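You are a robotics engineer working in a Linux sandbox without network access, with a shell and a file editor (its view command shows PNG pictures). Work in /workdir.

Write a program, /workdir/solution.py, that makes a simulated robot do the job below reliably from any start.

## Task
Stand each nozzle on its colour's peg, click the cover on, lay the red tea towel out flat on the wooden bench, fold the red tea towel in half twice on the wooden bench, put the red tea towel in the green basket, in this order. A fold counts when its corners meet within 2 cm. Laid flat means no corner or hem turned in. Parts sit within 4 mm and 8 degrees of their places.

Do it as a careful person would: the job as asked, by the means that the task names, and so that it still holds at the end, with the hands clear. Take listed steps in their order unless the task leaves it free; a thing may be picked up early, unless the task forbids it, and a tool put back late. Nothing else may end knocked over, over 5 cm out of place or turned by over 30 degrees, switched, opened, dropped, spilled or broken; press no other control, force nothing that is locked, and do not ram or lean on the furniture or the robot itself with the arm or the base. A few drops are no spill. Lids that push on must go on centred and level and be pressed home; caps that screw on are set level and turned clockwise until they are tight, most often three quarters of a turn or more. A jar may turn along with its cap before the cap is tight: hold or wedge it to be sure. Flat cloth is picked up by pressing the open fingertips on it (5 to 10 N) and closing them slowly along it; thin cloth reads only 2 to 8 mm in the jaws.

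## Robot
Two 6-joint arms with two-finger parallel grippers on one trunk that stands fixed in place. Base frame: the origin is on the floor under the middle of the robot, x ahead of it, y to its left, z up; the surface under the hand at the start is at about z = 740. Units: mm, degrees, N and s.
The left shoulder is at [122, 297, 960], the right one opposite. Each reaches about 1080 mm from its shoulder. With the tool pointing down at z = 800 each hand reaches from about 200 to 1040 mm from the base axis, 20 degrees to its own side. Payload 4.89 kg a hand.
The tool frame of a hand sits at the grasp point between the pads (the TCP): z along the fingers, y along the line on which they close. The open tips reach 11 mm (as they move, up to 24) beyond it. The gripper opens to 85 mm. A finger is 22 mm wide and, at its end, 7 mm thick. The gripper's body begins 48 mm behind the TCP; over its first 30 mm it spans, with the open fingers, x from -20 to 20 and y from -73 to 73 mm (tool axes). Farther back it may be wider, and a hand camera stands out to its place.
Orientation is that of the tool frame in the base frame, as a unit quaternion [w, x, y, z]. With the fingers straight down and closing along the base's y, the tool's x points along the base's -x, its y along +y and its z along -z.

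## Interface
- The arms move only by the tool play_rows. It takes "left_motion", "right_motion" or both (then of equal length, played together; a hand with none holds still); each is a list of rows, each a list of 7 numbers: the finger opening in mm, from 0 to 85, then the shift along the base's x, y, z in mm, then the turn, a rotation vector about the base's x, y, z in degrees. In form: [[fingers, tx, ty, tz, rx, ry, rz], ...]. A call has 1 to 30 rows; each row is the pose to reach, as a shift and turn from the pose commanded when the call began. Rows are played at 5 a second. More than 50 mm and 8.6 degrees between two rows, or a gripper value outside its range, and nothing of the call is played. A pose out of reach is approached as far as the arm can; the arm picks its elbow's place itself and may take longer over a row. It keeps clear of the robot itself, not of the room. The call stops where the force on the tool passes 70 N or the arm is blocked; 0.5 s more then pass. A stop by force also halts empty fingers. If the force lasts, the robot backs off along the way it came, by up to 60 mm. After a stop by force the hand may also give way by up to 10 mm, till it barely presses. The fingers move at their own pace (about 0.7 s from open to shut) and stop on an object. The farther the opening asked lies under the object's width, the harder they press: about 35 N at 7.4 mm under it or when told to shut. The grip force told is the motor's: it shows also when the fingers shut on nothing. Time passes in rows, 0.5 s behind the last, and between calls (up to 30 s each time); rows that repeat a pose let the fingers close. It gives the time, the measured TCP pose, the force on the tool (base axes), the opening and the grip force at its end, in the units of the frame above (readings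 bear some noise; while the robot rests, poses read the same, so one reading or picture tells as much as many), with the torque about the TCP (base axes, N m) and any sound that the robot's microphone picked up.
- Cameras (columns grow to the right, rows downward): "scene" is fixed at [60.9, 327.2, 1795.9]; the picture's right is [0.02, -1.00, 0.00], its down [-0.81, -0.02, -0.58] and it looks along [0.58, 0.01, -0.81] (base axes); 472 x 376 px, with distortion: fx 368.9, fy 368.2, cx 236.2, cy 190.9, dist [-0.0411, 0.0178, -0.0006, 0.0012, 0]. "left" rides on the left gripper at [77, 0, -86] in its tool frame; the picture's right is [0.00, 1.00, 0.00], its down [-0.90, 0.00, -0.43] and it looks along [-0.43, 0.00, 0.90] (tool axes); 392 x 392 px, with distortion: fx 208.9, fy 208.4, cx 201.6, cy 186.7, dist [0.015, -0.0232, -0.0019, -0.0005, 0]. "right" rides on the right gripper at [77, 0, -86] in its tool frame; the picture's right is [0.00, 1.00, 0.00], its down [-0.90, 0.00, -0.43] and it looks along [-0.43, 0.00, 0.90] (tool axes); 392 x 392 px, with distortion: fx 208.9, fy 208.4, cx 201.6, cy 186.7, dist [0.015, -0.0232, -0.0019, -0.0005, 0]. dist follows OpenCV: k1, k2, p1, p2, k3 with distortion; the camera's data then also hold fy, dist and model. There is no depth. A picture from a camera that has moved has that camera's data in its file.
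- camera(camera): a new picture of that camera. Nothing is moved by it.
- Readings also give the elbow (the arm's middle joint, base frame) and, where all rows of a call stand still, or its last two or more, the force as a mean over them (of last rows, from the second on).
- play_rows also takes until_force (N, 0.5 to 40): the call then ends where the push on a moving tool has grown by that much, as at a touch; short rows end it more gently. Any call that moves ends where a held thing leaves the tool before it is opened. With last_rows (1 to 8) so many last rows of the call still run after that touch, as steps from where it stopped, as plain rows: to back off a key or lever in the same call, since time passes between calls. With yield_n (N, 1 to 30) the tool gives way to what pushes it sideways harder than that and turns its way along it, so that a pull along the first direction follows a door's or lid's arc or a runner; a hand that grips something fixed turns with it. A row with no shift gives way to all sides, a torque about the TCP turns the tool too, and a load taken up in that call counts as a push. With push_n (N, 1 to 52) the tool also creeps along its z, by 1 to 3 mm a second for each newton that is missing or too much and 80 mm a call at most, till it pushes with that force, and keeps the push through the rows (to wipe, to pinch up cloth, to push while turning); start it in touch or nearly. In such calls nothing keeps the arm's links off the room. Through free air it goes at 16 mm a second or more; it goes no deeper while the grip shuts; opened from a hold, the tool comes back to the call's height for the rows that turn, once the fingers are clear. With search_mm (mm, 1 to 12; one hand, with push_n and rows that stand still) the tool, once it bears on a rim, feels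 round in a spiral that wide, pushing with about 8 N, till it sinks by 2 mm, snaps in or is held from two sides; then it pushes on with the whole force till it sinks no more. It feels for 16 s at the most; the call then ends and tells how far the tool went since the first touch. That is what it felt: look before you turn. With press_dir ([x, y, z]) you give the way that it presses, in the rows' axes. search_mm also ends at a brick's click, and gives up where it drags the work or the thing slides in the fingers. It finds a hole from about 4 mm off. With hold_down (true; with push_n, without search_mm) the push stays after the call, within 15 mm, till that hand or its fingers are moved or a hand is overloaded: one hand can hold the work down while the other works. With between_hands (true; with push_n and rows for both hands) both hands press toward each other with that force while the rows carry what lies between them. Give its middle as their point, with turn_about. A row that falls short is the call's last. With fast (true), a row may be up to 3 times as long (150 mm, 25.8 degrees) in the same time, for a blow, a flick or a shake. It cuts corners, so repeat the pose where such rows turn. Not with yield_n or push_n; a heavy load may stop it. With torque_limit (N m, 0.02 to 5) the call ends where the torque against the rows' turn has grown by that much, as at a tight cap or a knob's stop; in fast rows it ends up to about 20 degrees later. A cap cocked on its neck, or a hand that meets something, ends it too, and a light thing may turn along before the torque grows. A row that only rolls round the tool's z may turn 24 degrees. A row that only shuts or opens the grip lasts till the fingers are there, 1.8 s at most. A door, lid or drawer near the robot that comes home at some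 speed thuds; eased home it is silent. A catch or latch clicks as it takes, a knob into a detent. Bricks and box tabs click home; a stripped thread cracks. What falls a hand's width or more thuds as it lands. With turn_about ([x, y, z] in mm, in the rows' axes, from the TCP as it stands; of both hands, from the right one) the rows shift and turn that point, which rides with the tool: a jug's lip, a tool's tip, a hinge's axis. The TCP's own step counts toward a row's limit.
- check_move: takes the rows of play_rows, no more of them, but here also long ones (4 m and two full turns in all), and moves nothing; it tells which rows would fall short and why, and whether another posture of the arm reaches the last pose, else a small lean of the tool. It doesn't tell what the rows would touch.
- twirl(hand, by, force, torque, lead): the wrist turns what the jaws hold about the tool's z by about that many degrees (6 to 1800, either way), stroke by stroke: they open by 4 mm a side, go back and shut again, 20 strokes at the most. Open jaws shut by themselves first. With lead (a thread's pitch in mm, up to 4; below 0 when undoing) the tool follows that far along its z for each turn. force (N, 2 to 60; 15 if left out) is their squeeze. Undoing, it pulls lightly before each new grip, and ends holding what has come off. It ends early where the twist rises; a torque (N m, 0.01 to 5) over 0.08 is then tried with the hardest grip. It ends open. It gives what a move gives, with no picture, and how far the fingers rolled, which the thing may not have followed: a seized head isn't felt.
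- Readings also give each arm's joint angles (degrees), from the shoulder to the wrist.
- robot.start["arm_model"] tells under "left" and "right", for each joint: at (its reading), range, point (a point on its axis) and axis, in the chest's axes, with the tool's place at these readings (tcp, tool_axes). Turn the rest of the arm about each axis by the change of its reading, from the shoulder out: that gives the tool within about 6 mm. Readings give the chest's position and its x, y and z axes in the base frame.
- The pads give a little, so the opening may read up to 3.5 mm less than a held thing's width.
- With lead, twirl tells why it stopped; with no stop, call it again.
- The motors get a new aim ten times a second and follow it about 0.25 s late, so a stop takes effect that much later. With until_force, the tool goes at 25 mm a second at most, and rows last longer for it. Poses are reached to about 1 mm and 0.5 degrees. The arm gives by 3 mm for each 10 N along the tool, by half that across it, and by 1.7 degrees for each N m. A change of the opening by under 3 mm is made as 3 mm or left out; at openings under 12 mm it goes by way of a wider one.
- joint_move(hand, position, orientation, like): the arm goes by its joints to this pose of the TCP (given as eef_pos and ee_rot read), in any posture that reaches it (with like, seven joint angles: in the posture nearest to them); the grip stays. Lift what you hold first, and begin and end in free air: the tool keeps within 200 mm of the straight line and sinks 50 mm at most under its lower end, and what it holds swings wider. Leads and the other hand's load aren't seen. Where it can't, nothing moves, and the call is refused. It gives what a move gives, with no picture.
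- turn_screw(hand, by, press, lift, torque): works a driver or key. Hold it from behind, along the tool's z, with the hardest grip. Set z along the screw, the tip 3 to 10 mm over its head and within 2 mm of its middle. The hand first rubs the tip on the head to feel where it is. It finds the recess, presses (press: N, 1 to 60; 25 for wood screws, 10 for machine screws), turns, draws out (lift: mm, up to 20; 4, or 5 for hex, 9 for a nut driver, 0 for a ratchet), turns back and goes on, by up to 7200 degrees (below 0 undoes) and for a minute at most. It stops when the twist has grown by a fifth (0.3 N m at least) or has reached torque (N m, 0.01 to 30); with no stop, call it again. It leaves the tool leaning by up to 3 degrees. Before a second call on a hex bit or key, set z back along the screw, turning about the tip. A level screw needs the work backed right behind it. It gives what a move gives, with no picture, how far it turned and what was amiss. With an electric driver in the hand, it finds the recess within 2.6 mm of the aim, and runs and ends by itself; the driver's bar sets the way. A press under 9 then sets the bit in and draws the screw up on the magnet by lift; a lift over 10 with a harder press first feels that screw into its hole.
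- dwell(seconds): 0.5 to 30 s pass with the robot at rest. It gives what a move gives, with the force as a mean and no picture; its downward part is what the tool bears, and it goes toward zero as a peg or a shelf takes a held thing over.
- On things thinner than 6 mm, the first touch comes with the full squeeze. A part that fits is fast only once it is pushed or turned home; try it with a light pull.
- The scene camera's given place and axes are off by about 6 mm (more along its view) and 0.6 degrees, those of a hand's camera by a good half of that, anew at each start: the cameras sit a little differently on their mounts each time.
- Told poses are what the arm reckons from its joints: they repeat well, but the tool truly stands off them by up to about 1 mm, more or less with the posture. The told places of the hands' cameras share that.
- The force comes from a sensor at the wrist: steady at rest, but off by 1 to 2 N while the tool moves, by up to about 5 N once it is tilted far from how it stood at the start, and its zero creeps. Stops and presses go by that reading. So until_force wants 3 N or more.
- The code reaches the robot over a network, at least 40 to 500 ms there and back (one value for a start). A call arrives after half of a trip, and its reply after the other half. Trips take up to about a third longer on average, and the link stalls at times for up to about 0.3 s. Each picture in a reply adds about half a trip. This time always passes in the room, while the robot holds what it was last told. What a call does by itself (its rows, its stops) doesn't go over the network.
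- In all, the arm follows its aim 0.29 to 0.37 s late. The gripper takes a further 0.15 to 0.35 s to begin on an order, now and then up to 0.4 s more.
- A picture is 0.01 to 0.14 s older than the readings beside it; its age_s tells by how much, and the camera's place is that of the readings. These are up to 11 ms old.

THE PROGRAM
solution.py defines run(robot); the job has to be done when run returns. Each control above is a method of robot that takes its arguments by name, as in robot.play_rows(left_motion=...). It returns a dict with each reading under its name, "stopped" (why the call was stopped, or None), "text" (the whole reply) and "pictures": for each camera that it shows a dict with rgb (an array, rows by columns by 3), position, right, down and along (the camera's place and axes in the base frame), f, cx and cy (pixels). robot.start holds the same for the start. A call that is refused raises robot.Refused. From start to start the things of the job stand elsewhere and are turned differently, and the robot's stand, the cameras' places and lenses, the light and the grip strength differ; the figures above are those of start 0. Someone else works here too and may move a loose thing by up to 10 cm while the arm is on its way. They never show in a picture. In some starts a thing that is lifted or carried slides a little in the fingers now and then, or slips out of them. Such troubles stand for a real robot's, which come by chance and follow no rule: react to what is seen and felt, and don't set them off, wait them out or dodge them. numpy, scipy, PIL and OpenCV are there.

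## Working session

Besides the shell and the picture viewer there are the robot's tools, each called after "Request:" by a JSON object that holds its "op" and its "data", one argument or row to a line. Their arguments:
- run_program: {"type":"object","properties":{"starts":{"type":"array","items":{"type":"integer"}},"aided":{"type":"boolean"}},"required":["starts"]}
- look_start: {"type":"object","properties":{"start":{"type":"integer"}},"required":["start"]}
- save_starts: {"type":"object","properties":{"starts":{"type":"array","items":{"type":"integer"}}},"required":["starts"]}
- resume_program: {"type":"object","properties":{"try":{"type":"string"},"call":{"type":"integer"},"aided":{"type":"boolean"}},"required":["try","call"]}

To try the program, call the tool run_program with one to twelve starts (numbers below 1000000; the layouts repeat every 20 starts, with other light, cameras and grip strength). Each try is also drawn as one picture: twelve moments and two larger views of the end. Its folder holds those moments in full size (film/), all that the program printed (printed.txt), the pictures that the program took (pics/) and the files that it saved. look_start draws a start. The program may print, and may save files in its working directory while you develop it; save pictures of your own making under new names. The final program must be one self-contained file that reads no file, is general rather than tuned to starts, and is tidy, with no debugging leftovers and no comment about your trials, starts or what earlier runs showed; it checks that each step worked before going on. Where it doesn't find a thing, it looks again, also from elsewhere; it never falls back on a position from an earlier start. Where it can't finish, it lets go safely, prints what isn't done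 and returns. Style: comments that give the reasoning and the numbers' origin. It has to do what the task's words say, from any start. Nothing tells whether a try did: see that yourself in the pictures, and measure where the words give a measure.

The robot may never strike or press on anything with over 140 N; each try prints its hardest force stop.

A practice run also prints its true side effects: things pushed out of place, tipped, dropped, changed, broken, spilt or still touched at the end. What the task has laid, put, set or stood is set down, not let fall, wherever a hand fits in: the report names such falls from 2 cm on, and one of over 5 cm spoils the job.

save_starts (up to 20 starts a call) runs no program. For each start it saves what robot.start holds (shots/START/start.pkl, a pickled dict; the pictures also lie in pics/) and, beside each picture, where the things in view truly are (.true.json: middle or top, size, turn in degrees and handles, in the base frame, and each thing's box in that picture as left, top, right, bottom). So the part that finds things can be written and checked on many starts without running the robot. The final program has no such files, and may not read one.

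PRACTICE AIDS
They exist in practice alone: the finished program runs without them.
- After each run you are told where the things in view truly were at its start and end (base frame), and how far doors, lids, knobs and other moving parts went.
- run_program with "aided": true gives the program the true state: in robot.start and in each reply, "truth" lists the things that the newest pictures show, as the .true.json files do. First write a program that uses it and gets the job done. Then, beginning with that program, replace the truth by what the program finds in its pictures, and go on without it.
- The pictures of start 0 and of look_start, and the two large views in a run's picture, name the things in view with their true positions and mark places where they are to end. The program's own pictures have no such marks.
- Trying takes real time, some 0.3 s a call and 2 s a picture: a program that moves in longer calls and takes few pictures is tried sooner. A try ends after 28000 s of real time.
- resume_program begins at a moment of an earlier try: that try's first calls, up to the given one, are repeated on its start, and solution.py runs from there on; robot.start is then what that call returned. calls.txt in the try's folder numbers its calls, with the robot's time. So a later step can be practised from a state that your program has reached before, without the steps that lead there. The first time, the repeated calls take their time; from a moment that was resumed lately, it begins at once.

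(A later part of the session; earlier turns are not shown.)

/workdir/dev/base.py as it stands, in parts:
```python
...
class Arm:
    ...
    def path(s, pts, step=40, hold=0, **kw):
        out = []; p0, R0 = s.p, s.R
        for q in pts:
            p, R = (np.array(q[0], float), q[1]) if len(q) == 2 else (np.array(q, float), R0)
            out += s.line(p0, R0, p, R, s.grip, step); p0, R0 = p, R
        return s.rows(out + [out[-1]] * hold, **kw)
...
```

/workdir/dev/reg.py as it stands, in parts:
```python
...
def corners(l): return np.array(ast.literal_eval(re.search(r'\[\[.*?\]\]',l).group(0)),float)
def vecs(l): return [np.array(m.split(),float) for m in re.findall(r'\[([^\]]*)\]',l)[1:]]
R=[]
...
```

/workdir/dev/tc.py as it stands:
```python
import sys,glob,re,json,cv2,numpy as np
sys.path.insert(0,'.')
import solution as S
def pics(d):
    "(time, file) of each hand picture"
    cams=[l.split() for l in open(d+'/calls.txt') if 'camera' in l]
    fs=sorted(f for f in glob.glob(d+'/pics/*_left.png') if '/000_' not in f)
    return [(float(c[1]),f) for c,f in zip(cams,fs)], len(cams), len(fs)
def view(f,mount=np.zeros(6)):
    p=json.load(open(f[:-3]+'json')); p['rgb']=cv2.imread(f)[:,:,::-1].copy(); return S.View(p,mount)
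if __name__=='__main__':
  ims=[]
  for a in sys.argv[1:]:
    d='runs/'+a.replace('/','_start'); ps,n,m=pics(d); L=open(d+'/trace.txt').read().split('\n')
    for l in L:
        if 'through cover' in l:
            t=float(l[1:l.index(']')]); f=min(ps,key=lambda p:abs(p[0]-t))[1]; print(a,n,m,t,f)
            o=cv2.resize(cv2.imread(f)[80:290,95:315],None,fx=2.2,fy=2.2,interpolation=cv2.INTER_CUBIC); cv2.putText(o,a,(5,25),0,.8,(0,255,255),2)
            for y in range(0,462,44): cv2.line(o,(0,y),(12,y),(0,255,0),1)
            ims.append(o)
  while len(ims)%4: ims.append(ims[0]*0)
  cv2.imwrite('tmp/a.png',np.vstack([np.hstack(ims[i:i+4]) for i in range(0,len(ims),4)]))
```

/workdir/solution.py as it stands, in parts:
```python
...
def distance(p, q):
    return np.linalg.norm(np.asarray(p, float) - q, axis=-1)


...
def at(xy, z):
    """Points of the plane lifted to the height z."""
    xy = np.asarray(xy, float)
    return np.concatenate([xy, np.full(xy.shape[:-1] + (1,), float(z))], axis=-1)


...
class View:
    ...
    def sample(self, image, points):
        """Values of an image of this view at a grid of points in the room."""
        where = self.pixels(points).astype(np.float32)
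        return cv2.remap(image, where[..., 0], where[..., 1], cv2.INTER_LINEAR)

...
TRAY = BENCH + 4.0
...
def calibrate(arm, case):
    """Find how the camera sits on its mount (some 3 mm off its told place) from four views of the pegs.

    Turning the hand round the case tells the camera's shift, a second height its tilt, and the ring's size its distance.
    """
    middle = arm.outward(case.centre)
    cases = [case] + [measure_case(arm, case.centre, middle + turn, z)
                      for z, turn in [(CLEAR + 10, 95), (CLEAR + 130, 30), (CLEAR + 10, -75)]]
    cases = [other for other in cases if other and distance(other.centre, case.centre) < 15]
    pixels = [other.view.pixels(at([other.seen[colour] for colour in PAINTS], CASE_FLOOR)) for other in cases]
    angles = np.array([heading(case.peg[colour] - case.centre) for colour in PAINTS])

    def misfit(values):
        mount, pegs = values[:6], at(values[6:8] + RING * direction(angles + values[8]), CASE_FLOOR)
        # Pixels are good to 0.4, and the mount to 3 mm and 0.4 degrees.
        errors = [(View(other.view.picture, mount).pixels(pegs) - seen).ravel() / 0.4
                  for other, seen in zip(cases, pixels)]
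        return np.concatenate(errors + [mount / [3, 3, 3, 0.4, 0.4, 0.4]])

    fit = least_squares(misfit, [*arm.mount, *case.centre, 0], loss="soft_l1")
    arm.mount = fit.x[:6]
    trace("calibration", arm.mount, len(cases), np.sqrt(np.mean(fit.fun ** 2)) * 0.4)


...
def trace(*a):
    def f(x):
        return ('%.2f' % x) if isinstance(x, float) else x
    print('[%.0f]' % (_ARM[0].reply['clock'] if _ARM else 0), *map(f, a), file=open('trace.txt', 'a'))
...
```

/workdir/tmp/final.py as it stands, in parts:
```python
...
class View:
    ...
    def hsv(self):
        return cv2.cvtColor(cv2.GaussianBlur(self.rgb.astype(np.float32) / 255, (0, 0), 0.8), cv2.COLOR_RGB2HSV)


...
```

View /workdir/tmp/a.png

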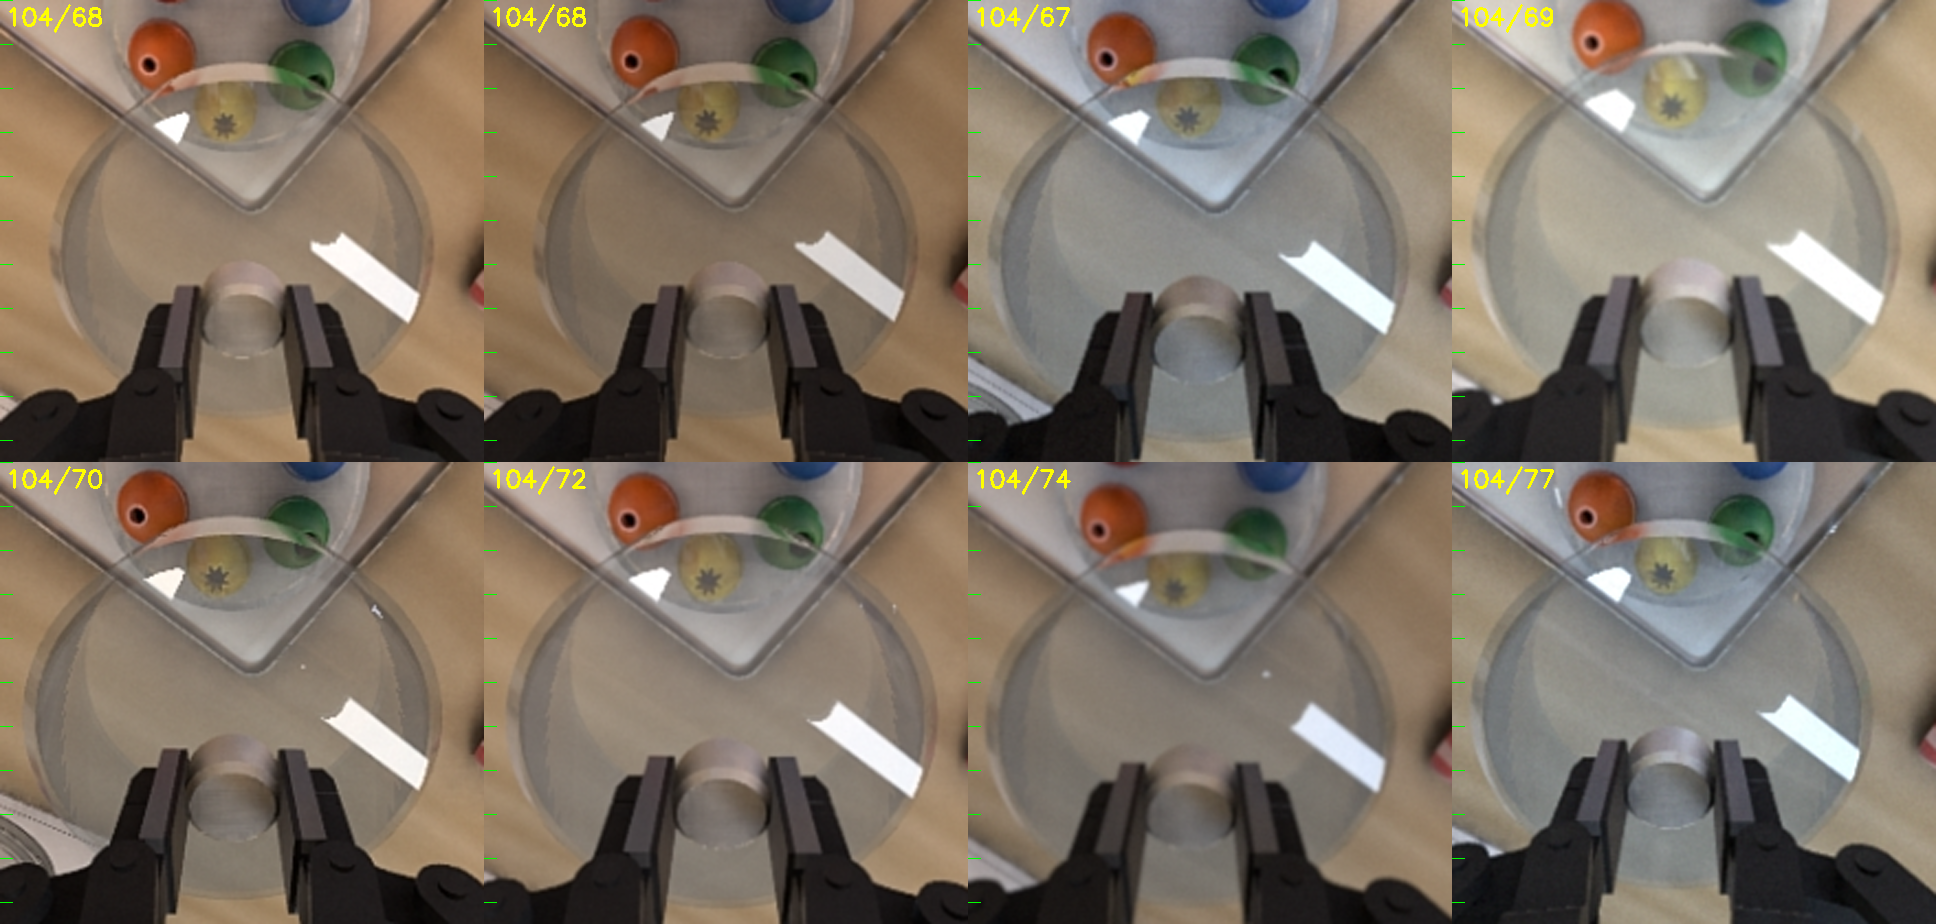

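```bash
cd /workdir && cat > dev/kn.py <<'E'
import sys,re,glob,numpy as np,cv2
sys.path[:0]=['.','dev']
from tc import *
from solution import *
def ring_score(view, grid, z, radius):
    grey = np.log(cv2.cvtColor(view.rgb, cv2.COLOR_RGB2GRAY).astype(np.float32) + 8)
    plan = cv2.GaussianBlur(view.sample(grey, at(grid, z)), (0, 0), 1.5)
    dx, dy = cv2.Sobel(plan, -1, 1, 0) / 8, cv2.Sobel(plan, -1, 0, 1) / 8
    strength = dx * dx + dy * dy + 0.006 ** 2
    span = np.arange(-radius - 4, radius + 5)
    x, y = np.meshgrid(span, span)
    band = np.exp(-0.5 * (np.hypot(x, y) - radius) ** 2)
    band *= 1 / band.sum() / np.maximum(x * x + y * y, 1)
    return cv2.filter2D((dx * dx - dy * dy) / strength, -1, band * (x * x - y * y))+cv2.filter2D(2 * dx * dy / strength, -1, band * 2 * x * y)
def mount(d):
    l=[l for l in open(d+'/trace.txt') if 'calibration' in l][0]; return np.array(re.findall(r'\[([^\]]*)\]',l)[1].split(),float)
if __name__=='__main__':
  for a,c,sel in [('104/68',(617,226),[161,182,185,187,189,191,193,196]),('104/78',(616,223),[131,144,148,150,152,154,157,159,161])]:
    d='runs/'+a.replace('/','_start'); m=mount(d)
    steps=np.arange(-130,131.); grid=c+np.stack(np.meshgrid(steps,steps),-1)
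    for k in sel:
        v=view(f'{d}/pics/{k}_left.png',m); out=[]
        for up in (0,10,20,35):
            s=ring_score(v,grid,TRAY+81+up,12); s[distance(grid,c)>122]=0; p=np.unravel_index(s.argmax(),s.shape); out.append('%.2f %s'%(s[p],(grid[p]-c).astype(int)))
        print(a,k,(v.position-at(c,740)).round(),*out)
E
python3 dev/kn.py
```

```text
104/68 161 [ -6.  -2. 236.] 0.94 [-20 -20] 0.86 [-19 -19] 0.71 [  6 -25] 0.64 [-2 -1]
104/68 182 [ -5.  -1. 236.] 0.95 [-5 16] 0.97 [-5 14] 0.94 [-5 13] 0.75 [-5 11]
104/68 185 [-141.   24.  430.] 0.96 [-2 15] 0.96 [-6 15] 0.96 [-10  15] 0.95 [-16  16]
104/68 187 [-122.  307.  431.] 0.60 [-39  59] 0.59 [-41  67] 0.58 [-44  73] 0.59 [-7 97]
104/68 189 [ 70.  23. 431.] 0.96 [-6 14] 0.96 [-4 15] 0.96 [-1 15] 0.96 [ 2 15]
104/68 191 [-220. -147.  431.] 0.97 [ 1 20] 0.98 [-6 15] 0.97 [-12  10] 0.96 [-22   3]
104/68 193 [ 71. 360. 432.] 0.16 [107  56] 0.16 [71 89] 0.16 [71 96] 0.13 [73 97]
104/68 196 [-265.  535.  431.] 0.00 [-130 -130] 0.00 [-130 -130] 0.00 [-130 -130] 0.00 [-130 -130]
104/78 131 [ -2.  -2. 227.] 0.95 [-20 -20] 0.87 [-19 -19] 0.70 [  7 -23] 0.61 [-2 -1]
104/78 144 [  3.  -3. 253.] 0.98 [0 0] 0.98 [0 0] 0.98 [0 0] 0.92 [ 0 -1]
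104/78 148 [ -2.  -1. 228.] 0.98 [0 0] 0.98 [0 0] 0.97 [0 0] 0.87 [-1  0]
104/78 150 [-135.   25.  423.] 0.91 [-14 -28] 0.91 [-18 -26] 0.92 [-21 -25] 0.90 [-27 -23]
104/78 152 [-116.  313.  423.] 0.71 [-51  60] 0.74 [-52  65] 0.78 [-54  73] 0.81 [-57  84]
104/78 154 [ 75.  26. 422.] 0.98 [-1 -1] 0.99 [1 0] 0.99 [3 1] 0.98 [7 2]
104/78 157 [-214. -146.  423.] 0.92 [4 4] 0.89 [-3  0] 0.87 [-68 -53] 0.87 [-75 -58]
104/78 159 [ 76. 365. 423.] 0.16 [79 92] 0.14 [80 92] 0.05 [83 89] 0.00 [80 92]
104/78 161 [-262.  544.  423.] 0.00 [-130 -130] 0.00 [-130 -130] 0.00 [-130 -130] 0.00 [-130 -130]
```

```bash
cd /workdir && cat > dev/kn2.py <<'E'
import sys
sys.path[:0]=['.','dev']
from kn import *
d='runs/104_start68'; m=mount(d); v=view(d+'/pics/163_left.png',m); c=np.array([504.5,334.5])
steps=np.arange(-130,131.); grid=c+np.stack(np.meshgrid(steps,steps),-1)
for z in (60,63,65):
  print(z,[(r,'%.2f'%ring_score(v,grid,TRAY+z,r)[127:134,127:134].max()) for r in range(56,69)])
# oblique views
for a in ('104/68','104/67'):
  d='runs/'+a.replace('/','_start'); m=mount(d); ps,_,_=pics(d)
  for t,f in ps[6:10]:
    v=view(f,m); print(f,(v.position-at(c,740)).round(), max((round(float(ring_score(v,grid,TRAY+z,r)[128:133,128:133].max()),2),z,r) for z in range(59,69,2) for r in range(60,68)))
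E
python3 dev/kn2.py
```

```text
60 [(56, '0.74'), (57, '0.78'), (58, '0.79'), (59, '0.78'), (60, '0.79'), (61, '0.78'), (62, '0.74'), (63, '0.67'), (64, '0.59'), (65, '0.51'), (66, '0.42'), (67, '0.35'), (68, '0.30')]
63 [(56, '0.78'), (57, '0.79'), (58, '0.78'), (59, '0.79'), (60, '0.78'), (61, '0.75'), (62, '0.68'), (63, '0.60'), (64, '0.52'), (65, '0.42'), (66, '0.36'), (67, '0.31'), (68, '0.27')]
65 [(56, '0.79'), (57, '0.79'), (58, '0.78'), (59, '0.78'), (60, '0.76'), (61, '0.71'), (62, '0.63'), (63, '0.55'), (64, '0.46'), (65, '0.39'), (66, '0.33'), (67, '0.28'), (68, '0.25')]
runs/104_start68/pics/018_left.png [ -90. -105.  401.] (0.79, 63, 61)
runs/104_start68/pics/021_left.png [-48.   6. 401.] (0.88, 59, 60)
runs/104_start68/pics/023_left.png [ -47. -212.  194.] (0.18, 59, 65)
runs/104_start68/pics/031_left.png [ 104. -105.  235.] (0.0, 67, 67)
runs/104_start67/pics/019_left.png [ -89. -102.  393.] (0.8, 61, 61)
runs/104_start67/pics/021_left.png [-49.  13. 393.] (0.9, 61, 60)
runs/104_start67/pics/024_left.png [ -51. -209.  187.] (0.24, 59, 66)
runs/104_start67/pics/032_left.png [ 106. -105.  228.] (0.0, 67, 67)
```

```bash
cd /workdir && cat > dev/kn3.py <<'E'
import sys
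sys.path[:0]=['.','dev']
from kn import *
def score(v,grid,up=0): return ring_score(v,grid,TRAY+62+up,61)+0.6*ring_score(v,grid,TRAY+81+up,12)+0.4*ring_score(v,grid,TRAY+65+up,12)
for a,c,sel in [('104/68',(617,226),[161,182,185,187,189,191]),('104/78',(616,223),[123,131,144,148,150,152,154,157])]:
    d='runs/'+a.replace('/','_start'); m=mount(d)
    steps=np.arange(-200,201.); grid=c+np.stack(np.meshgrid(steps,steps),-1)
    for k in sel:
        v=view(f'{d}/pics/{k}_left.png',m); out=[]
        for up in (0,10,25):
            s=score(v,grid,up); s[distance(grid,c)>122]=0; p=np.unravel_index(s.argmax(),s.shape); out.append('%.2f %s'%(s[p],(grid[p]-c).astype(int)))
        print(a,k,(v.position-at(c,740)).round(),*out)
# all normal runs: last bare case picture, and the cover picture
for d in sorted(glob.glob('runs/10[34]_start*')):
    L=open(d+'/trace.txt').read().split('\n'); m=mount(d); ps,_,_=pics(d)
    i=[i for i,l in enumerate(L) if '] cover [' in l][0]; j=max(j for j in range(i) if '] case [' in L[j]); out=[]
    for l in (L[j],L[i]):
        t=float(l[1:l.index(']')]); c=np.array(re.findall(r'\[([^\]]*)\]',l)[1].split(),float); f=min(ps,key=lambda p:abs(p[0]-t))[1]
        steps=np.arange(-200,201.); grid=c+np.stack(np.meshgrid(steps,steps),-1); s=score(view(f,m),grid,5); s[distance(grid,c)>122]=0; p=np.unravel_index(s.argmax(),s.shape); out.append('%.2f %s'%(s[p],(grid[p]-c).round()))
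    print(d,*out)
E
python3 dev/kn3.py
```

```text
104/68 161 [ -6.  -2. 236.] 1.02 [-20 -20] 1.11 [  7 -27] 1.02 [  6 -24]
104/68 182 [ -5.  -1. 236.] 1.33 [-5 16] 1.28 [-5 14] 1.08 [-4 13]
104/68 185 [-141.   24.  430.] 1.31 [ 1 13] 1.35 [-5 14] 1.31 [-12  14]
104/68 187 [-122.  307.  431.] 0.67 [-12  52] 0.63 [-15  59] 0.57 [-19  71]
104/68 189 [ 70.  23. 431.] 1.23 [-7 14] 1.24 [-3 13] 1.29 [-1 14]
104/68 191 [-220. -147.  431.] 0.90 [-27 -20] 0.87 [-32 -25] 0.83 [-16   8]
104/78 123 [ -2.  -2. 229.] 1.09 [-21 -21] 1.09 [-20 -20] 0.94 [14 18]
104/78 131 [ -2.  -2. 227.] 1.09 [-21 -21] 1.14 [  7 -26] 0.91 [  7 -24]
104/78 144 [  3.  -3. 253.] 1.48 [0 0] 1.52 [0 0] 1.21 [ 1 -1]
104/78 148 [ -2.  -1. 228.] 1.46 [1 0] 1.48 [1 0] 1.14 [0 0]
104/78 150 [-135.   25.  423.] 1.15 [ 5 -2] 1.10 [ 2 -1] 1.15 [-8  1]
104/78 152 [-116.  313.  423.] 0.74 [-25  74] 0.76 [-28  81] 0.72 [-32  91]
104/78 154 [ 75.  26. 422.] 1.31 [-3 -1] 1.37 [0 0] 1.32 [3 1]
104/78 157 [-214. -146.  423.] 1.11 [4 4] 0.96 [-4 -1] 0.80 [-14  -9]
runs/103_start55 1.17 [-23. -19.] 1.34 [0. 1.]
runs/103_start56 1.16 [-21. -20.] 1.39 [0. 1.]
runs/103_start57 1.16 [  8. -26.] 1.34 [0. 0.]
runs/103_start58 1.08 [  6. -26.] 1.23 [0. 1.]
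runs/103_start59 1.09 [  6. -26.] 1.40 [0. 0.]
runs/103_start60 1.12 [-22. -20.] 1.35 [0. 0.]
runs/103_start61 1.12 [-21. -19.] 1.41 [1. 1.]
runs/103_start62 1.06 [  6. -26.] 1.38 [-1.  0.]
runs/103_start63 1.13 [-21. -19.] 1.33 [0. 1.]
runs/103_start64 1.11 [-23. -19.] 1.52 [-1.  1.]
runs/103_start65 1.09 [-21. -19.] 1.41 [0. 0.]
runs/103_start66 1.06 [20. 20.] 1.22 [0. 1.]
runs/104_start67 1.14 [  7. -26.] 1.25 [0. 1.]
runs/104_start68 1.08 [-22. -20.] 1.54 [1. 1.]
runs/104_start69 1.12 [19. 19.] 1.41 [0. 1.]
runs/104_start70 1.11 [-22. -19.] 1.46 [0. 0.]
runs/104_start71 1.16 [-21. -19.] 1.31 [0. 1.]
runs/104_start72 1.09 [-21. -19.] 1.42 [0. 0.]
runs/104_start73 1.12 [  5. -26.] 1.50 [0. 0.]
runs/104_start74 1.07 [-23. -18.] 1.34 [0. 1.]
runs/104_start75 1.14 [  7. -27.] 1.29 [0. 0.]
runs/104_start76 1.11 [-21. -20.] 1.46 [0. 0.]
runs/104_start77 1.11 [-22. -18.] 1.34 [-1.  1.]
runs/104_start78 1.12 [-20. -20.] 1.27 [0. 1.]
```

```bash
cd /workdir && sed -i 's/^def score(v,grid,up=0): return \(.*\)$/def score(v,grid,up=0): return \1-1.5*np.maximum(cv2.GaussianBlur(v.sample(v.hsv()[...,1],at(grid,TRAY+81+up)),(0,0),7)-0.15,0)/' dev/kn3.py && python3 dev/kn3.py
```

```text
104/68 161 [ -6.  -2. 236.] 0.85 [ 0 -4] 0.83 [ 1 -2] 0.79 [-1 -1]
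104/68 182 [ -5.  -1. 236.] 1.28 [-5 16] 1.22 [-5 14] 1.03 [-4 13]
104/68 185 [-141.   24.  430.] 1.31 [ 1 13] 1.35 [-5 14] 1.31 [-12  14]
104/68 187 [-122.  307.  431.] 0.67 [-12  52] 0.63 [-15  59] 0.57 [-19  71]
104/68 189 [ 70.  23. 431.] 1.15 [-7 14] 1.16 [-3 13] 1.20 [-1 14]
104/68 191 [-220. -147.  431.] 0.87 [-27 -20] 0.83 [-32 -25] 0.79 [-43 -28]
104/78 123 [ -2.  -2. 229.] 0.95 [ 1 -6] 0.84 [ 1 -4] 0.86 [-1 -2]
104/78 131 [ -2.  -2. 227.] 0.86 [-1 -2] 0.86 [-1 -1] 0.83 [-1 -1]
104/78 144 [  3.  -3. 253.] 1.48 [0 0] 1.52 [0 0] 1.21 [ 1 -1]
104/78 148 [ -2.  -1. 228.] 1.46 [1 0] 1.48 [1 0] 1.14 [0 0]
104/78 150 [-135.   25.  423.] 1.15 [ 5 -2] 1.10 [ 2 -1] 1.15 [-8  1]
104/78 152 [-116.  313.  423.] 0.55 [-29  84] 0.56 [-32  90] 0.55 [-36 100]
104/78 154 [ 75.  26. 422.] 1.31 [-3 -1] 1.37 [0 0] 1.32 [3 1]
104/78 157 [-214. -146.  423.] 1.11 [4 4] 0.96 [-4 -1] 0.80 [-14  -9]
runs/103_start55 1.02 [-3.  1.] 1.34 [0. 1.]
runs/103_start56 0.92 [-1. -2.] 1.37 [0. 1.]
runs/103_start57 0.88 [ 1. -2.] 1.34 [0. 0.]
runs/103_start58 0.98 [ 0. -2.] 1.22 [0. 1.]
runs/103_start59 0.89 [-1. -2.] 1.40 [0. 0.]
runs/103_start60 0.90 [-3. -3.] 1.35 [0. 0.]
runs/103_start61 0.88 [-2. -1.] 1.38 [1. 1.]
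runs/103_start62 0.78 [-1. -2.] 1.38 [-1.  0.]
runs/103_start63 0.91 [-2.  0.] 1.33 [0. 1.]
runs/103_start64 0.98 [-4. -1.] 1.52 [-1.  1.]
runs/103_start65 0.99 [ 0. -1.] 1.39 [0. 0.]
runs/103_start66 0.89 [ 5. -3.] 1.22 [0. 1.]
runs/104_start67 0.87 [-2.  2.] 1.25 [0. 1.]
runs/104_start68 0.86 [-1. -2.] 1.47 [1. 1.]
runs/104_start69 0.82 [19. 19.] 1.41 [0. 1.]
runs/104_start70 0.89 [-2. -3.] 1.46 [0. 0.]
runs/104_start71 0.96 [-1. -2.] 1.31 [0. 1.]
runs/104_start72 0.84 [-1. -2.] 1.42 [0. 0.]
runs/104_start73 0.86 [-1.  0.] 1.50 [0. 0.]
runs/104_start74 0.93 [-2. -1.] 1.34 [0. 1.]
runs/104_start75 0.87 [-1. -3.] 1.29 [0. 0.]
runs/104_start76 0.89 [ 0. -3.] 1.46 [0. 0.]
runs/104_start77 0.84 [ 1. -1.] 1.34 [-1.  1.]
runs/104_start78 0.83 [-1. -1.] 1.27 [0. 1.]
```

```bash
cd /workdir && sed -i 's/^def score(v,grid,up=0): return .*$/def score(v,grid,up=0): return ring_score(v,grid,TRAY+81+up,12)*(cv2.GaussianBlur(v.sample(v.hsv()[...,1],at(grid,TRAY+81+up)),(0,0),5)<0.25)/' dev/kn3.py && python3 dev/kn3.py
```

```text
104/68 161 [ -6.  -2. 236.] 0.59 [ 0 -2] 0.67 [-1 -1] 0.69 [-1 -1]
104/68 182 [ -5.  -1. 236.] 0.95 [-5 16] 0.97 [-5 14] 0.91 [-5 12]
104/68 185 [-141.   24.  430.] 0.96 [-2 15] 0.96 [-6 15] 0.96 [-12  15]
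104/68 187 [-122.  307.  431.] 0.60 [-39  59] 0.59 [-41  67] 0.58 [-3 90]
104/68 189 [ 70.  23. 431.] 0.96 [-6 14] 0.96 [-4 15] 0.96 [ 0 15]
104/68 191 [-220. -147.  431.] 0.97 [ 1 20] 0.98 [-6 15] 0.97 [-16   8]
104/78 123 [ -2.  -2. 229.] 0.63 [-50  54] 0.59 [-47  50] 0.64 [-46  69]
104/78 131 [ -2.  -2. 227.] 0.60 [-1 -1] 0.67 [-1 -1] 0.67 [-1 -1]
104/78 144 [  3.  -3. 253.] 0.98 [0 0] 0.98 [0 0] 0.97 [0 0]
104/78 148 [ -2.  -1. 228.] 0.98 [0 0] 0.98 [0 0] 0.95 [0 0]
104/78 150 [-135.   25.  423.] 0.91 [-14 -28] 0.91 [-18 -26] 0.92 [-23 -24]
104/78 152 [-116.  313.  423.] 0.71 [-51  60] 0.74 [-52  65] 0.79 [-55  77]
104/78 154 [ 75.  26. 422.] 0.98 [-1 -1] 0.99 [1 0] 0.98 [4 1]
104/78 157 [-214. -146.  423.] 0.92 [4 4] 0.89 [-3  0] 0.85 [-13  -7]
runs/103_start55 0.71 [-4.  1.] 0.72 [0. 0.]
runs/103_start56 0.70 [-1. -2.] 0.87 [1. 0.]
runs/103_start57 0.65 [ 1. -1.] 0.87 [0. 0.]
runs/103_start58 0.71 [-1.  0.] 0.75 [1. 0.]
runs/103_start59 0.66 [-1. -1.] 0.87 [0. 0.]
runs/103_start60 0.66 [-2. -1.] 0.82 [0. 0.]
runs/103_start61 0.66 [-2.  0.] 0.90 [1. 0.]
runs/103_start62 0.60 [-1.  0.] 0.89 [0. 0.]
runs/103_start63 0.66 [-2.  0.] 0.77 [0. 0.]
runs/103_start64 0.70 [-5.  0.] 0.88 [-1.  0.]
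runs/103_start65 0.70 [-1. -1.] 0.91 [0. 0.]
runs/103_start66 0.66 [0. 0.] 0.73 [0. 1.]
runs/104_start67 0.68 [-2.  1.] 0.73 [0. 1.]
runs/104_start68 0.64 [-2. -2.] 0.92 [0. 0.]
runs/104_start69 0.60 [-1.  1.] 0.93 [0. 0.]
runs/104_start70 0.63 [-3.  0.] 0.90 [0. 0.]
runs/104_start71 0.67 [-1. -1.] 0.77 [1. 0.]
runs/104_start72 0.61 [-2.  0.] 0.91 [1. 0.]
runs/104_start73 0.60 [-3.  0.] 0.90 [0. 0.]
runs/104_start74 0.64 [-3.  1.] 0.75 [0. 1.]
runs/104_start75 0.62 [-2. -1.] 0.77 [0. 0.]
runs/104_start76 0.67 [-1. -2.] 0.94 [ 1. -1.]
runs/104_start77 0.64 [-3.  2.] 0.81 [-1.  1.]
runs/104_start78 0.63 [-1. -1.] 0.81 [0. 0.]
```

```bash
cd /workdir && cat > dev/kn4.py <<'E'
import sys
sys.path[:0]=['.','dev']
from kn import *
def score(v,grid):
    s=ring_score(v,grid,TRAY,65)+0.6*ring_score(v,grid,TRAY+81,12)+0.4*ring_score(v,grid,TRAY+65,12)
    vivid=(v.sample(v.hsv()[...,1],at(grid,TRAY+65))>0.55).astype(np.float32)
    return s-4*cv2.blur(vivid,(71,71))
def best(vs,c,half=200):
    steps=np.arange(-half,half+1.); grid=c+np.stack(np.meshgrid(steps,steps),-1); s=sum(score(v,grid) for v in vs)/len(vs)
    p=np.unravel_index(s.argmax(),s.shape); s2=s*(distance(grid,grid[p])>25); q=np.unravel_index(s2.argmax(),s.shape)
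    return '%.2f %s (%.2f %s)'%(s[p],(grid[p]-c).astype(int),s2[q],(grid[q]-c).astype(int))
for a,c,sel in [('104/68',(617,226),[161,182,185,189,191]),('104/78',(616,223),[123,131,144,148,150,154,157])]:
    d='runs/'+a.replace('/','_start'); m=mount(d)
    for k in sel:
        v=view(f'{d}/pics/{k}_left.png',m); print(a,k,(v.position-at(c,740)).round(),best([v],c))
for d in sorted(glob.glob('runs/10[34]_start*')):
    L=open(d+'/trace.txt').read().split('\n'); m=mount(d); ps,_,_=pics(d)
    i=[i for i,l in enumerate(L) if '] cover [' in l][0]; j=max(j for j in range(i) if '] case [' in L[j]); out=[]
    pic=lambda l:view(min(ps,key=lambda p:abs(p[0]-float(l[1:l.index(']')])))[1],m)
    for l in (L[j],L[i]):
        c=np.array(re.findall(r'\[([^\]]*)\]',l)[1].split(),float); out.append(best([pic(l)],c))
    sv=[l for l in L if '] survey' in l][:2]
    print(d[5:],*out,best([pic(l) for l in sv],c,380),sep=' | ')
E
python3 dev/kn4.py
```

```text
104/68 161 [ -6.  -2. 236.] 0.82 [-9 27] (0.51 [ 156 -138])
104/68 182 [ -5.  -1. 236.] 1.26 [-6 17] (1.05 [-19 -20])
104/68 185 [-141.   24.  430.] 1.31 [ 1 14] (0.87 [18 -5])
104/68 189 [ 70.  23. 431.] 1.31 [-7 14] (0.97 [ 4 37])
104/68 191 [-220. -147.  431.] 0.90 [ 2 19] (0.71 [-14  -1])
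104/78 123 [ -2.  -2. 229.] 0.61 [-9 27] (0.54 [-53  58])
104/78 131 [ -2.  -2. 227.] 0.59 [-9 27] (0.50 [ 160 -146])
104/78 144 [  3.  -3. 253.] 1.62 [1 0] (1.02 [-21 -22])
104/78 148 [ -2.  -1. 228.] 1.51 [0 0] (1.04 [-8 26])
104/78 150 [-135.   25.  423.] 1.26 [ 6 -2] (0.88 [-29  34])
104/78 154 [ 75.  26. 422.] 1.44 [-2 -1] (0.79 [ 20 -28])
104/78 157 [-214. -146.  423.] 1.04 [5 5] (0.59 [-59 -48])
103_start55 | 0.85 [-11  28] (0.61 [ 185 -134]) | 1.51 [0 0] (0.60 [-36  18]) | 1.52 [1 0] (0.49 [ -74 -166])
103_start56 | 0.83 [-9 28] (0.56 [ 162 -121]) | 1.58 [0 0] (0.60 [-10  24]) | 1.49 [1 0] (0.47 [-3 25])
103_start57 | 0.55 [ 162 -129] (0.48 [ 194 -144]) | 1.62 [0 0] (0.63 [-6 25]) | 1.56 [ 0 -1] (0.62 [ 380 -350])
103_start58 | 0.82 [-9 28] (0.51 [ 177 -129]) | 1.54 [1 0] (0.58 [-32  23]) | 1.56 [ 1 -1] (0.62 [ -73 -165])
103_start59 | 0.65 [-10  28] (0.54 [ 184 -153]) | 1.66 [0 0] (0.62 [-8 27]) | 1.59 [1 0] (0.53 [332 135])
103_start60 | 0.74 [-9 28] (0.55 [ 158 -140]) | 1.68 [0 0] (0.63 [-10  23]) | 1.56 [0 0] (0.50 [ -73 -167])
103_start61 | 0.74 [-9 28] (0.55 [ 149 -168]) | 1.66 [0 0] (0.65 [-6 27]) | 1.56 [ 1 -1] (0.53 [ -72 -164])
103_start62 | 0.75 [-9 28] (0.49 [180 179]) | 1.55 [0 0] (0.52 [-14  22]) | 1.50 [0 0] (0.53 [16 26])
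103_start63 | 0.89 [-10  28] (0.52 [ 160 -151]) | 1.57 [0 0] (0.55 [-36  22]) | 1.51 [0 0] (0.55 [ -72 -165])
103_start64 | 0.73 [-12  28] (0.48 [ 179 -124]) | 1.53 [1 0] (0.57 [-13  25]) | 1.50 [ 1 -1] (0.47 [ -73 -167])
103_start65 | 0.69 [-10  28] (0.51 [ 176 -171]) | 1.70 [ 0 -1] (0.52 [-2 30]) | 1.57 [ 1 -1] (0.52 [ -71 -162])
103_start66 | 0.83 [-8 29] (0.57 [ 181 -137]) | 1.37 [0 0] (0.56 [ 1 33]) | 1.53 [0 0] (0.63 [ -72 -165])
104_start67 | 0.61 [-10  28] (0.61 [ 178 -131]) | 1.49 [0 0] (0.75 [-10  23]) | 1.51 [1 0] (0.51 [ -73 -164])
104_start68 | 0.82 [-10  27] (0.48 [ 192 -121]) | 1.64 [0 0] (0.67 [-11  24]) | 1.55 [0 0] (0.61 [ -72 -166])
104_start69 | 0.68 [-8 28] (0.52 [ 132 -167]) | 1.65 [0 0] (0.66 [-7 25]) | 1.59 [0 0] (0.55 [ -73 -165])
104_start70 | 0.79 [-9 28] (0.50 [ 158 -145]) | 1.67 [0 0] (0.70 [-10  23]) | 1.54 [ 1 -2] (0.57 [ -74 -167])
104_start71 | 0.89 [-10  28] (0.53 [185 121]) | 1.61 [0 0] (0.55 [32 -2]) | 1.42 [ 1 -1] (0.58 [ -73 -167])
104_start72 | 0.73 [-9 27] (0.46 [18 20]) | 1.72 [0 0] (0.70 [-8 24]) | 1.56 [-1 -2] (0.54 [ -73 -168])
104_start73 | 0.74 [-11  28] (0.54 [ 184 -110]) | 1.61 [0 0] (0.55 [-16  20]) | 1.45 [ 0 -2] (0.47 [-95 -86])
104_start74 | 0.87 [-10  29] (0.65 [ 163 -148]) | 1.44 [0 0] (0.77 [-12  24]) | 1.53 [ 1 -1] (0.57 [ -73 -165])
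104_start75 | 0.65 [-9 26] (0.47 [ 151 -138]) | 1.51 [0 0] (0.58 [33 -3]) | 1.44 [ 1 -2] (0.57 [ -72 -168])
104_start76 | 0.65 [-8 27] (0.45 [ 166 -120]) | 1.56 [0 0] (0.66 [-10  23]) | 1.47 [ 2 -1] (0.45 [27 -8])
104_start77 | 0.64 [-9 29] (0.56 [ 183 -140]) | 1.49 [0 0] (0.66 [-13  25]) | 1.49 [0 0] (0.66 [ 379 -349])
104_start78 | 0.58 [-9 27] (0.50 [ 160 -146]) | 1.57 [-1  0] (0.60 [-32  21]) | 1.55 [-1  0] (0.56 [ -74 -165])
```

```bash
cd /workdir && grep -l "left the tool" runs/*/trace.txt runs/*/printed.txt 2>/dev/null | tr '\n' ' '; echo; grep -h "left the tool" runs/09*/trace.txt runs/1*/trace.txt | cut -c1-120 | head -20; echo; grep -E "\] (case|set|touch|survey|[a-z]+ nozzle)" runs/104_start78/trace.txt | cut -c1-130; grep -E "\] (case|set)" runs/104_start68/trace.txt | cut -c1-130
```

```text
runs/020_start6/trace.txt runs/090_start30/trace.txt runs/098_start53/trace.txt runs/099_start56/trace.txt runs/104_start68/trace.txt runs/104_start78/trace.txt 
[529] SHORT hang_and_draw_in stopped in row 29 (left hand): the held thing left the tool; the commanded pose is now the 
[200] SHORT click_cover stopped in row 5 (left hand): the held thing left the tool; the commanded pose is now the measur
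[217] SHORT click_cover stopped in row 5 (left hand): the held thing left the tool; the commanded pose is now the measur
[248] SHORT travel stopped in row 5 (left hand): the held thing left the tool; the commanded pose is now the measured on
[214] SHORT travel stopped in row 6 (left hand): the held thing left the tool; the commanded pose is now the measured on

[27] survey [] [505.3 333.6] 1.51
[30] survey ['red', 'orange', 'yellow', 'green', 'blue', 'purple'] [506.3 333.6] 1.55
[34] red nozzle [477.9 196.2] 0.81
[39] touch [0.3 0.1 0. ]
[47] case [615.  223.9] 0.19 [11.4 11.7 11.6 11.2 10.2  9.4] 29.60 [-1.   0.1]
[54] set [ 0.2 -0.5 -0.2] 29.60
[64] yellow nozzle [544.6 130.1] 1.09
[68] touch [0.  0.1 0.3]
[74] case [615.1 223.6] 0.75 [ 2.7 10.1 10.2 10.4 10.1  9. ] 28.50 [-0.1  0.4]
[81] set [-0.5  0.3  0.9] 28.50
[87] green nozzle [411.3 264.5] 1.03
[92] touch [0.5 0.3 0.2]
[99] case [615.2 223.6] 1.00 [ 2.6 12.7  3.1 11.4 10.1  9.3] 30.00 [-0.2  0.4]
[106] set [ 0.1 -1.   0.2] 29.60
[112] blue nozzle [503.1  87.7] 0.71
[116] touch [-0.1  0.3  0.2]
[123] case [615.3 223.3] 1.13 [ 2.7 10.7  3.   3.4 10.2 10.2] 28.50 [-0.3  0.7]
[130] set [-0.1 -0.1  0.8] 28.50
[136] purple nozzle [436.  154.6] 0.48
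[140] touch [-0.1  1.   0.2]
[148] case [615.3 223.5] 1.04 [ 2.7 10.4  2.8  3.2  3.5  9.7] 29.20 [-0.3  0.5]
[154] set [0.1 0.2 0.1] 29.20
[162] case [615.4 223.1] 1.33 [ 2.8 11.9  3.7  3.3  3.6  3.1]
[165] survey [] [505.4 334.1] 1.50
[168] survey ['orange'] [506.4 334.1] 1.55
[171] orange nozzle [436.8 215.8] 1.36
[176] touch [ 0.1 -0.5  0.1]
[183] case [615.8 223. ] 1.23 [ 3.1 11.   3.6  3.5  3.4  3.3] 28.90 [-0.8  0. ]
[189] set [-0.2 -0.  -0.3] 28.90
[195] case [616.1 222.8] 1.55 [3.  3.6 4.  3.6 3.4 2.4]
[42] case [615.4 224.7] 0.21 [12.7 10.7 10.7 12.1 11.5 11. ] 29.20 [-1.4 -0.7]
[48] set [ 0.3 -0.3 -0.3] 29.20
[83] case [615.7 224.7] 0.70 [ 2.6 11.2 10.5 11.8 11.6 11.8] 30.00 [-0.7 -0.7]
[89] set [ 0.2 -0.3 -0.1] 30.00
[104] case [616.1 224.7] 1.45 [ 2.2 10.5 10.9  3.1 11.1 12.8] 28.40 [-1.1 -0.7]
[109] set [0.  0.  0.7] 28.40
[126] case [616.2 225. ] 1.27 [ 2.6 10.3 10.3  3.   3.7 11.2] 28.40 [-1.2 -1. ]
[131] set [ 0.1 -0.8 -0.2] 28.40
[138] case [616.9 225.2] 1.38 [ 2.4 11.5 10.2  3.5  3.   2.4]
[156] case [617.  225.1] 1.36 [ 2.1 11.3 11.   3.6  3.9  2.8] 30.00 [-1.  -1.1]
[162] set [0.2 0.2 0.7] 30.00
[179] case [617.4 225.9] 1.46 [ 2.5  1.5 10.8  3.4  3.6  3.7] 30.80 [-1.4 -0.9]
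[185] set [ 0.3 -0.1  0.1] 30.80
[191] case [617.8 225.7] 1.50 [2.  3.7 4.5 3.8 2.5 1.7]
```

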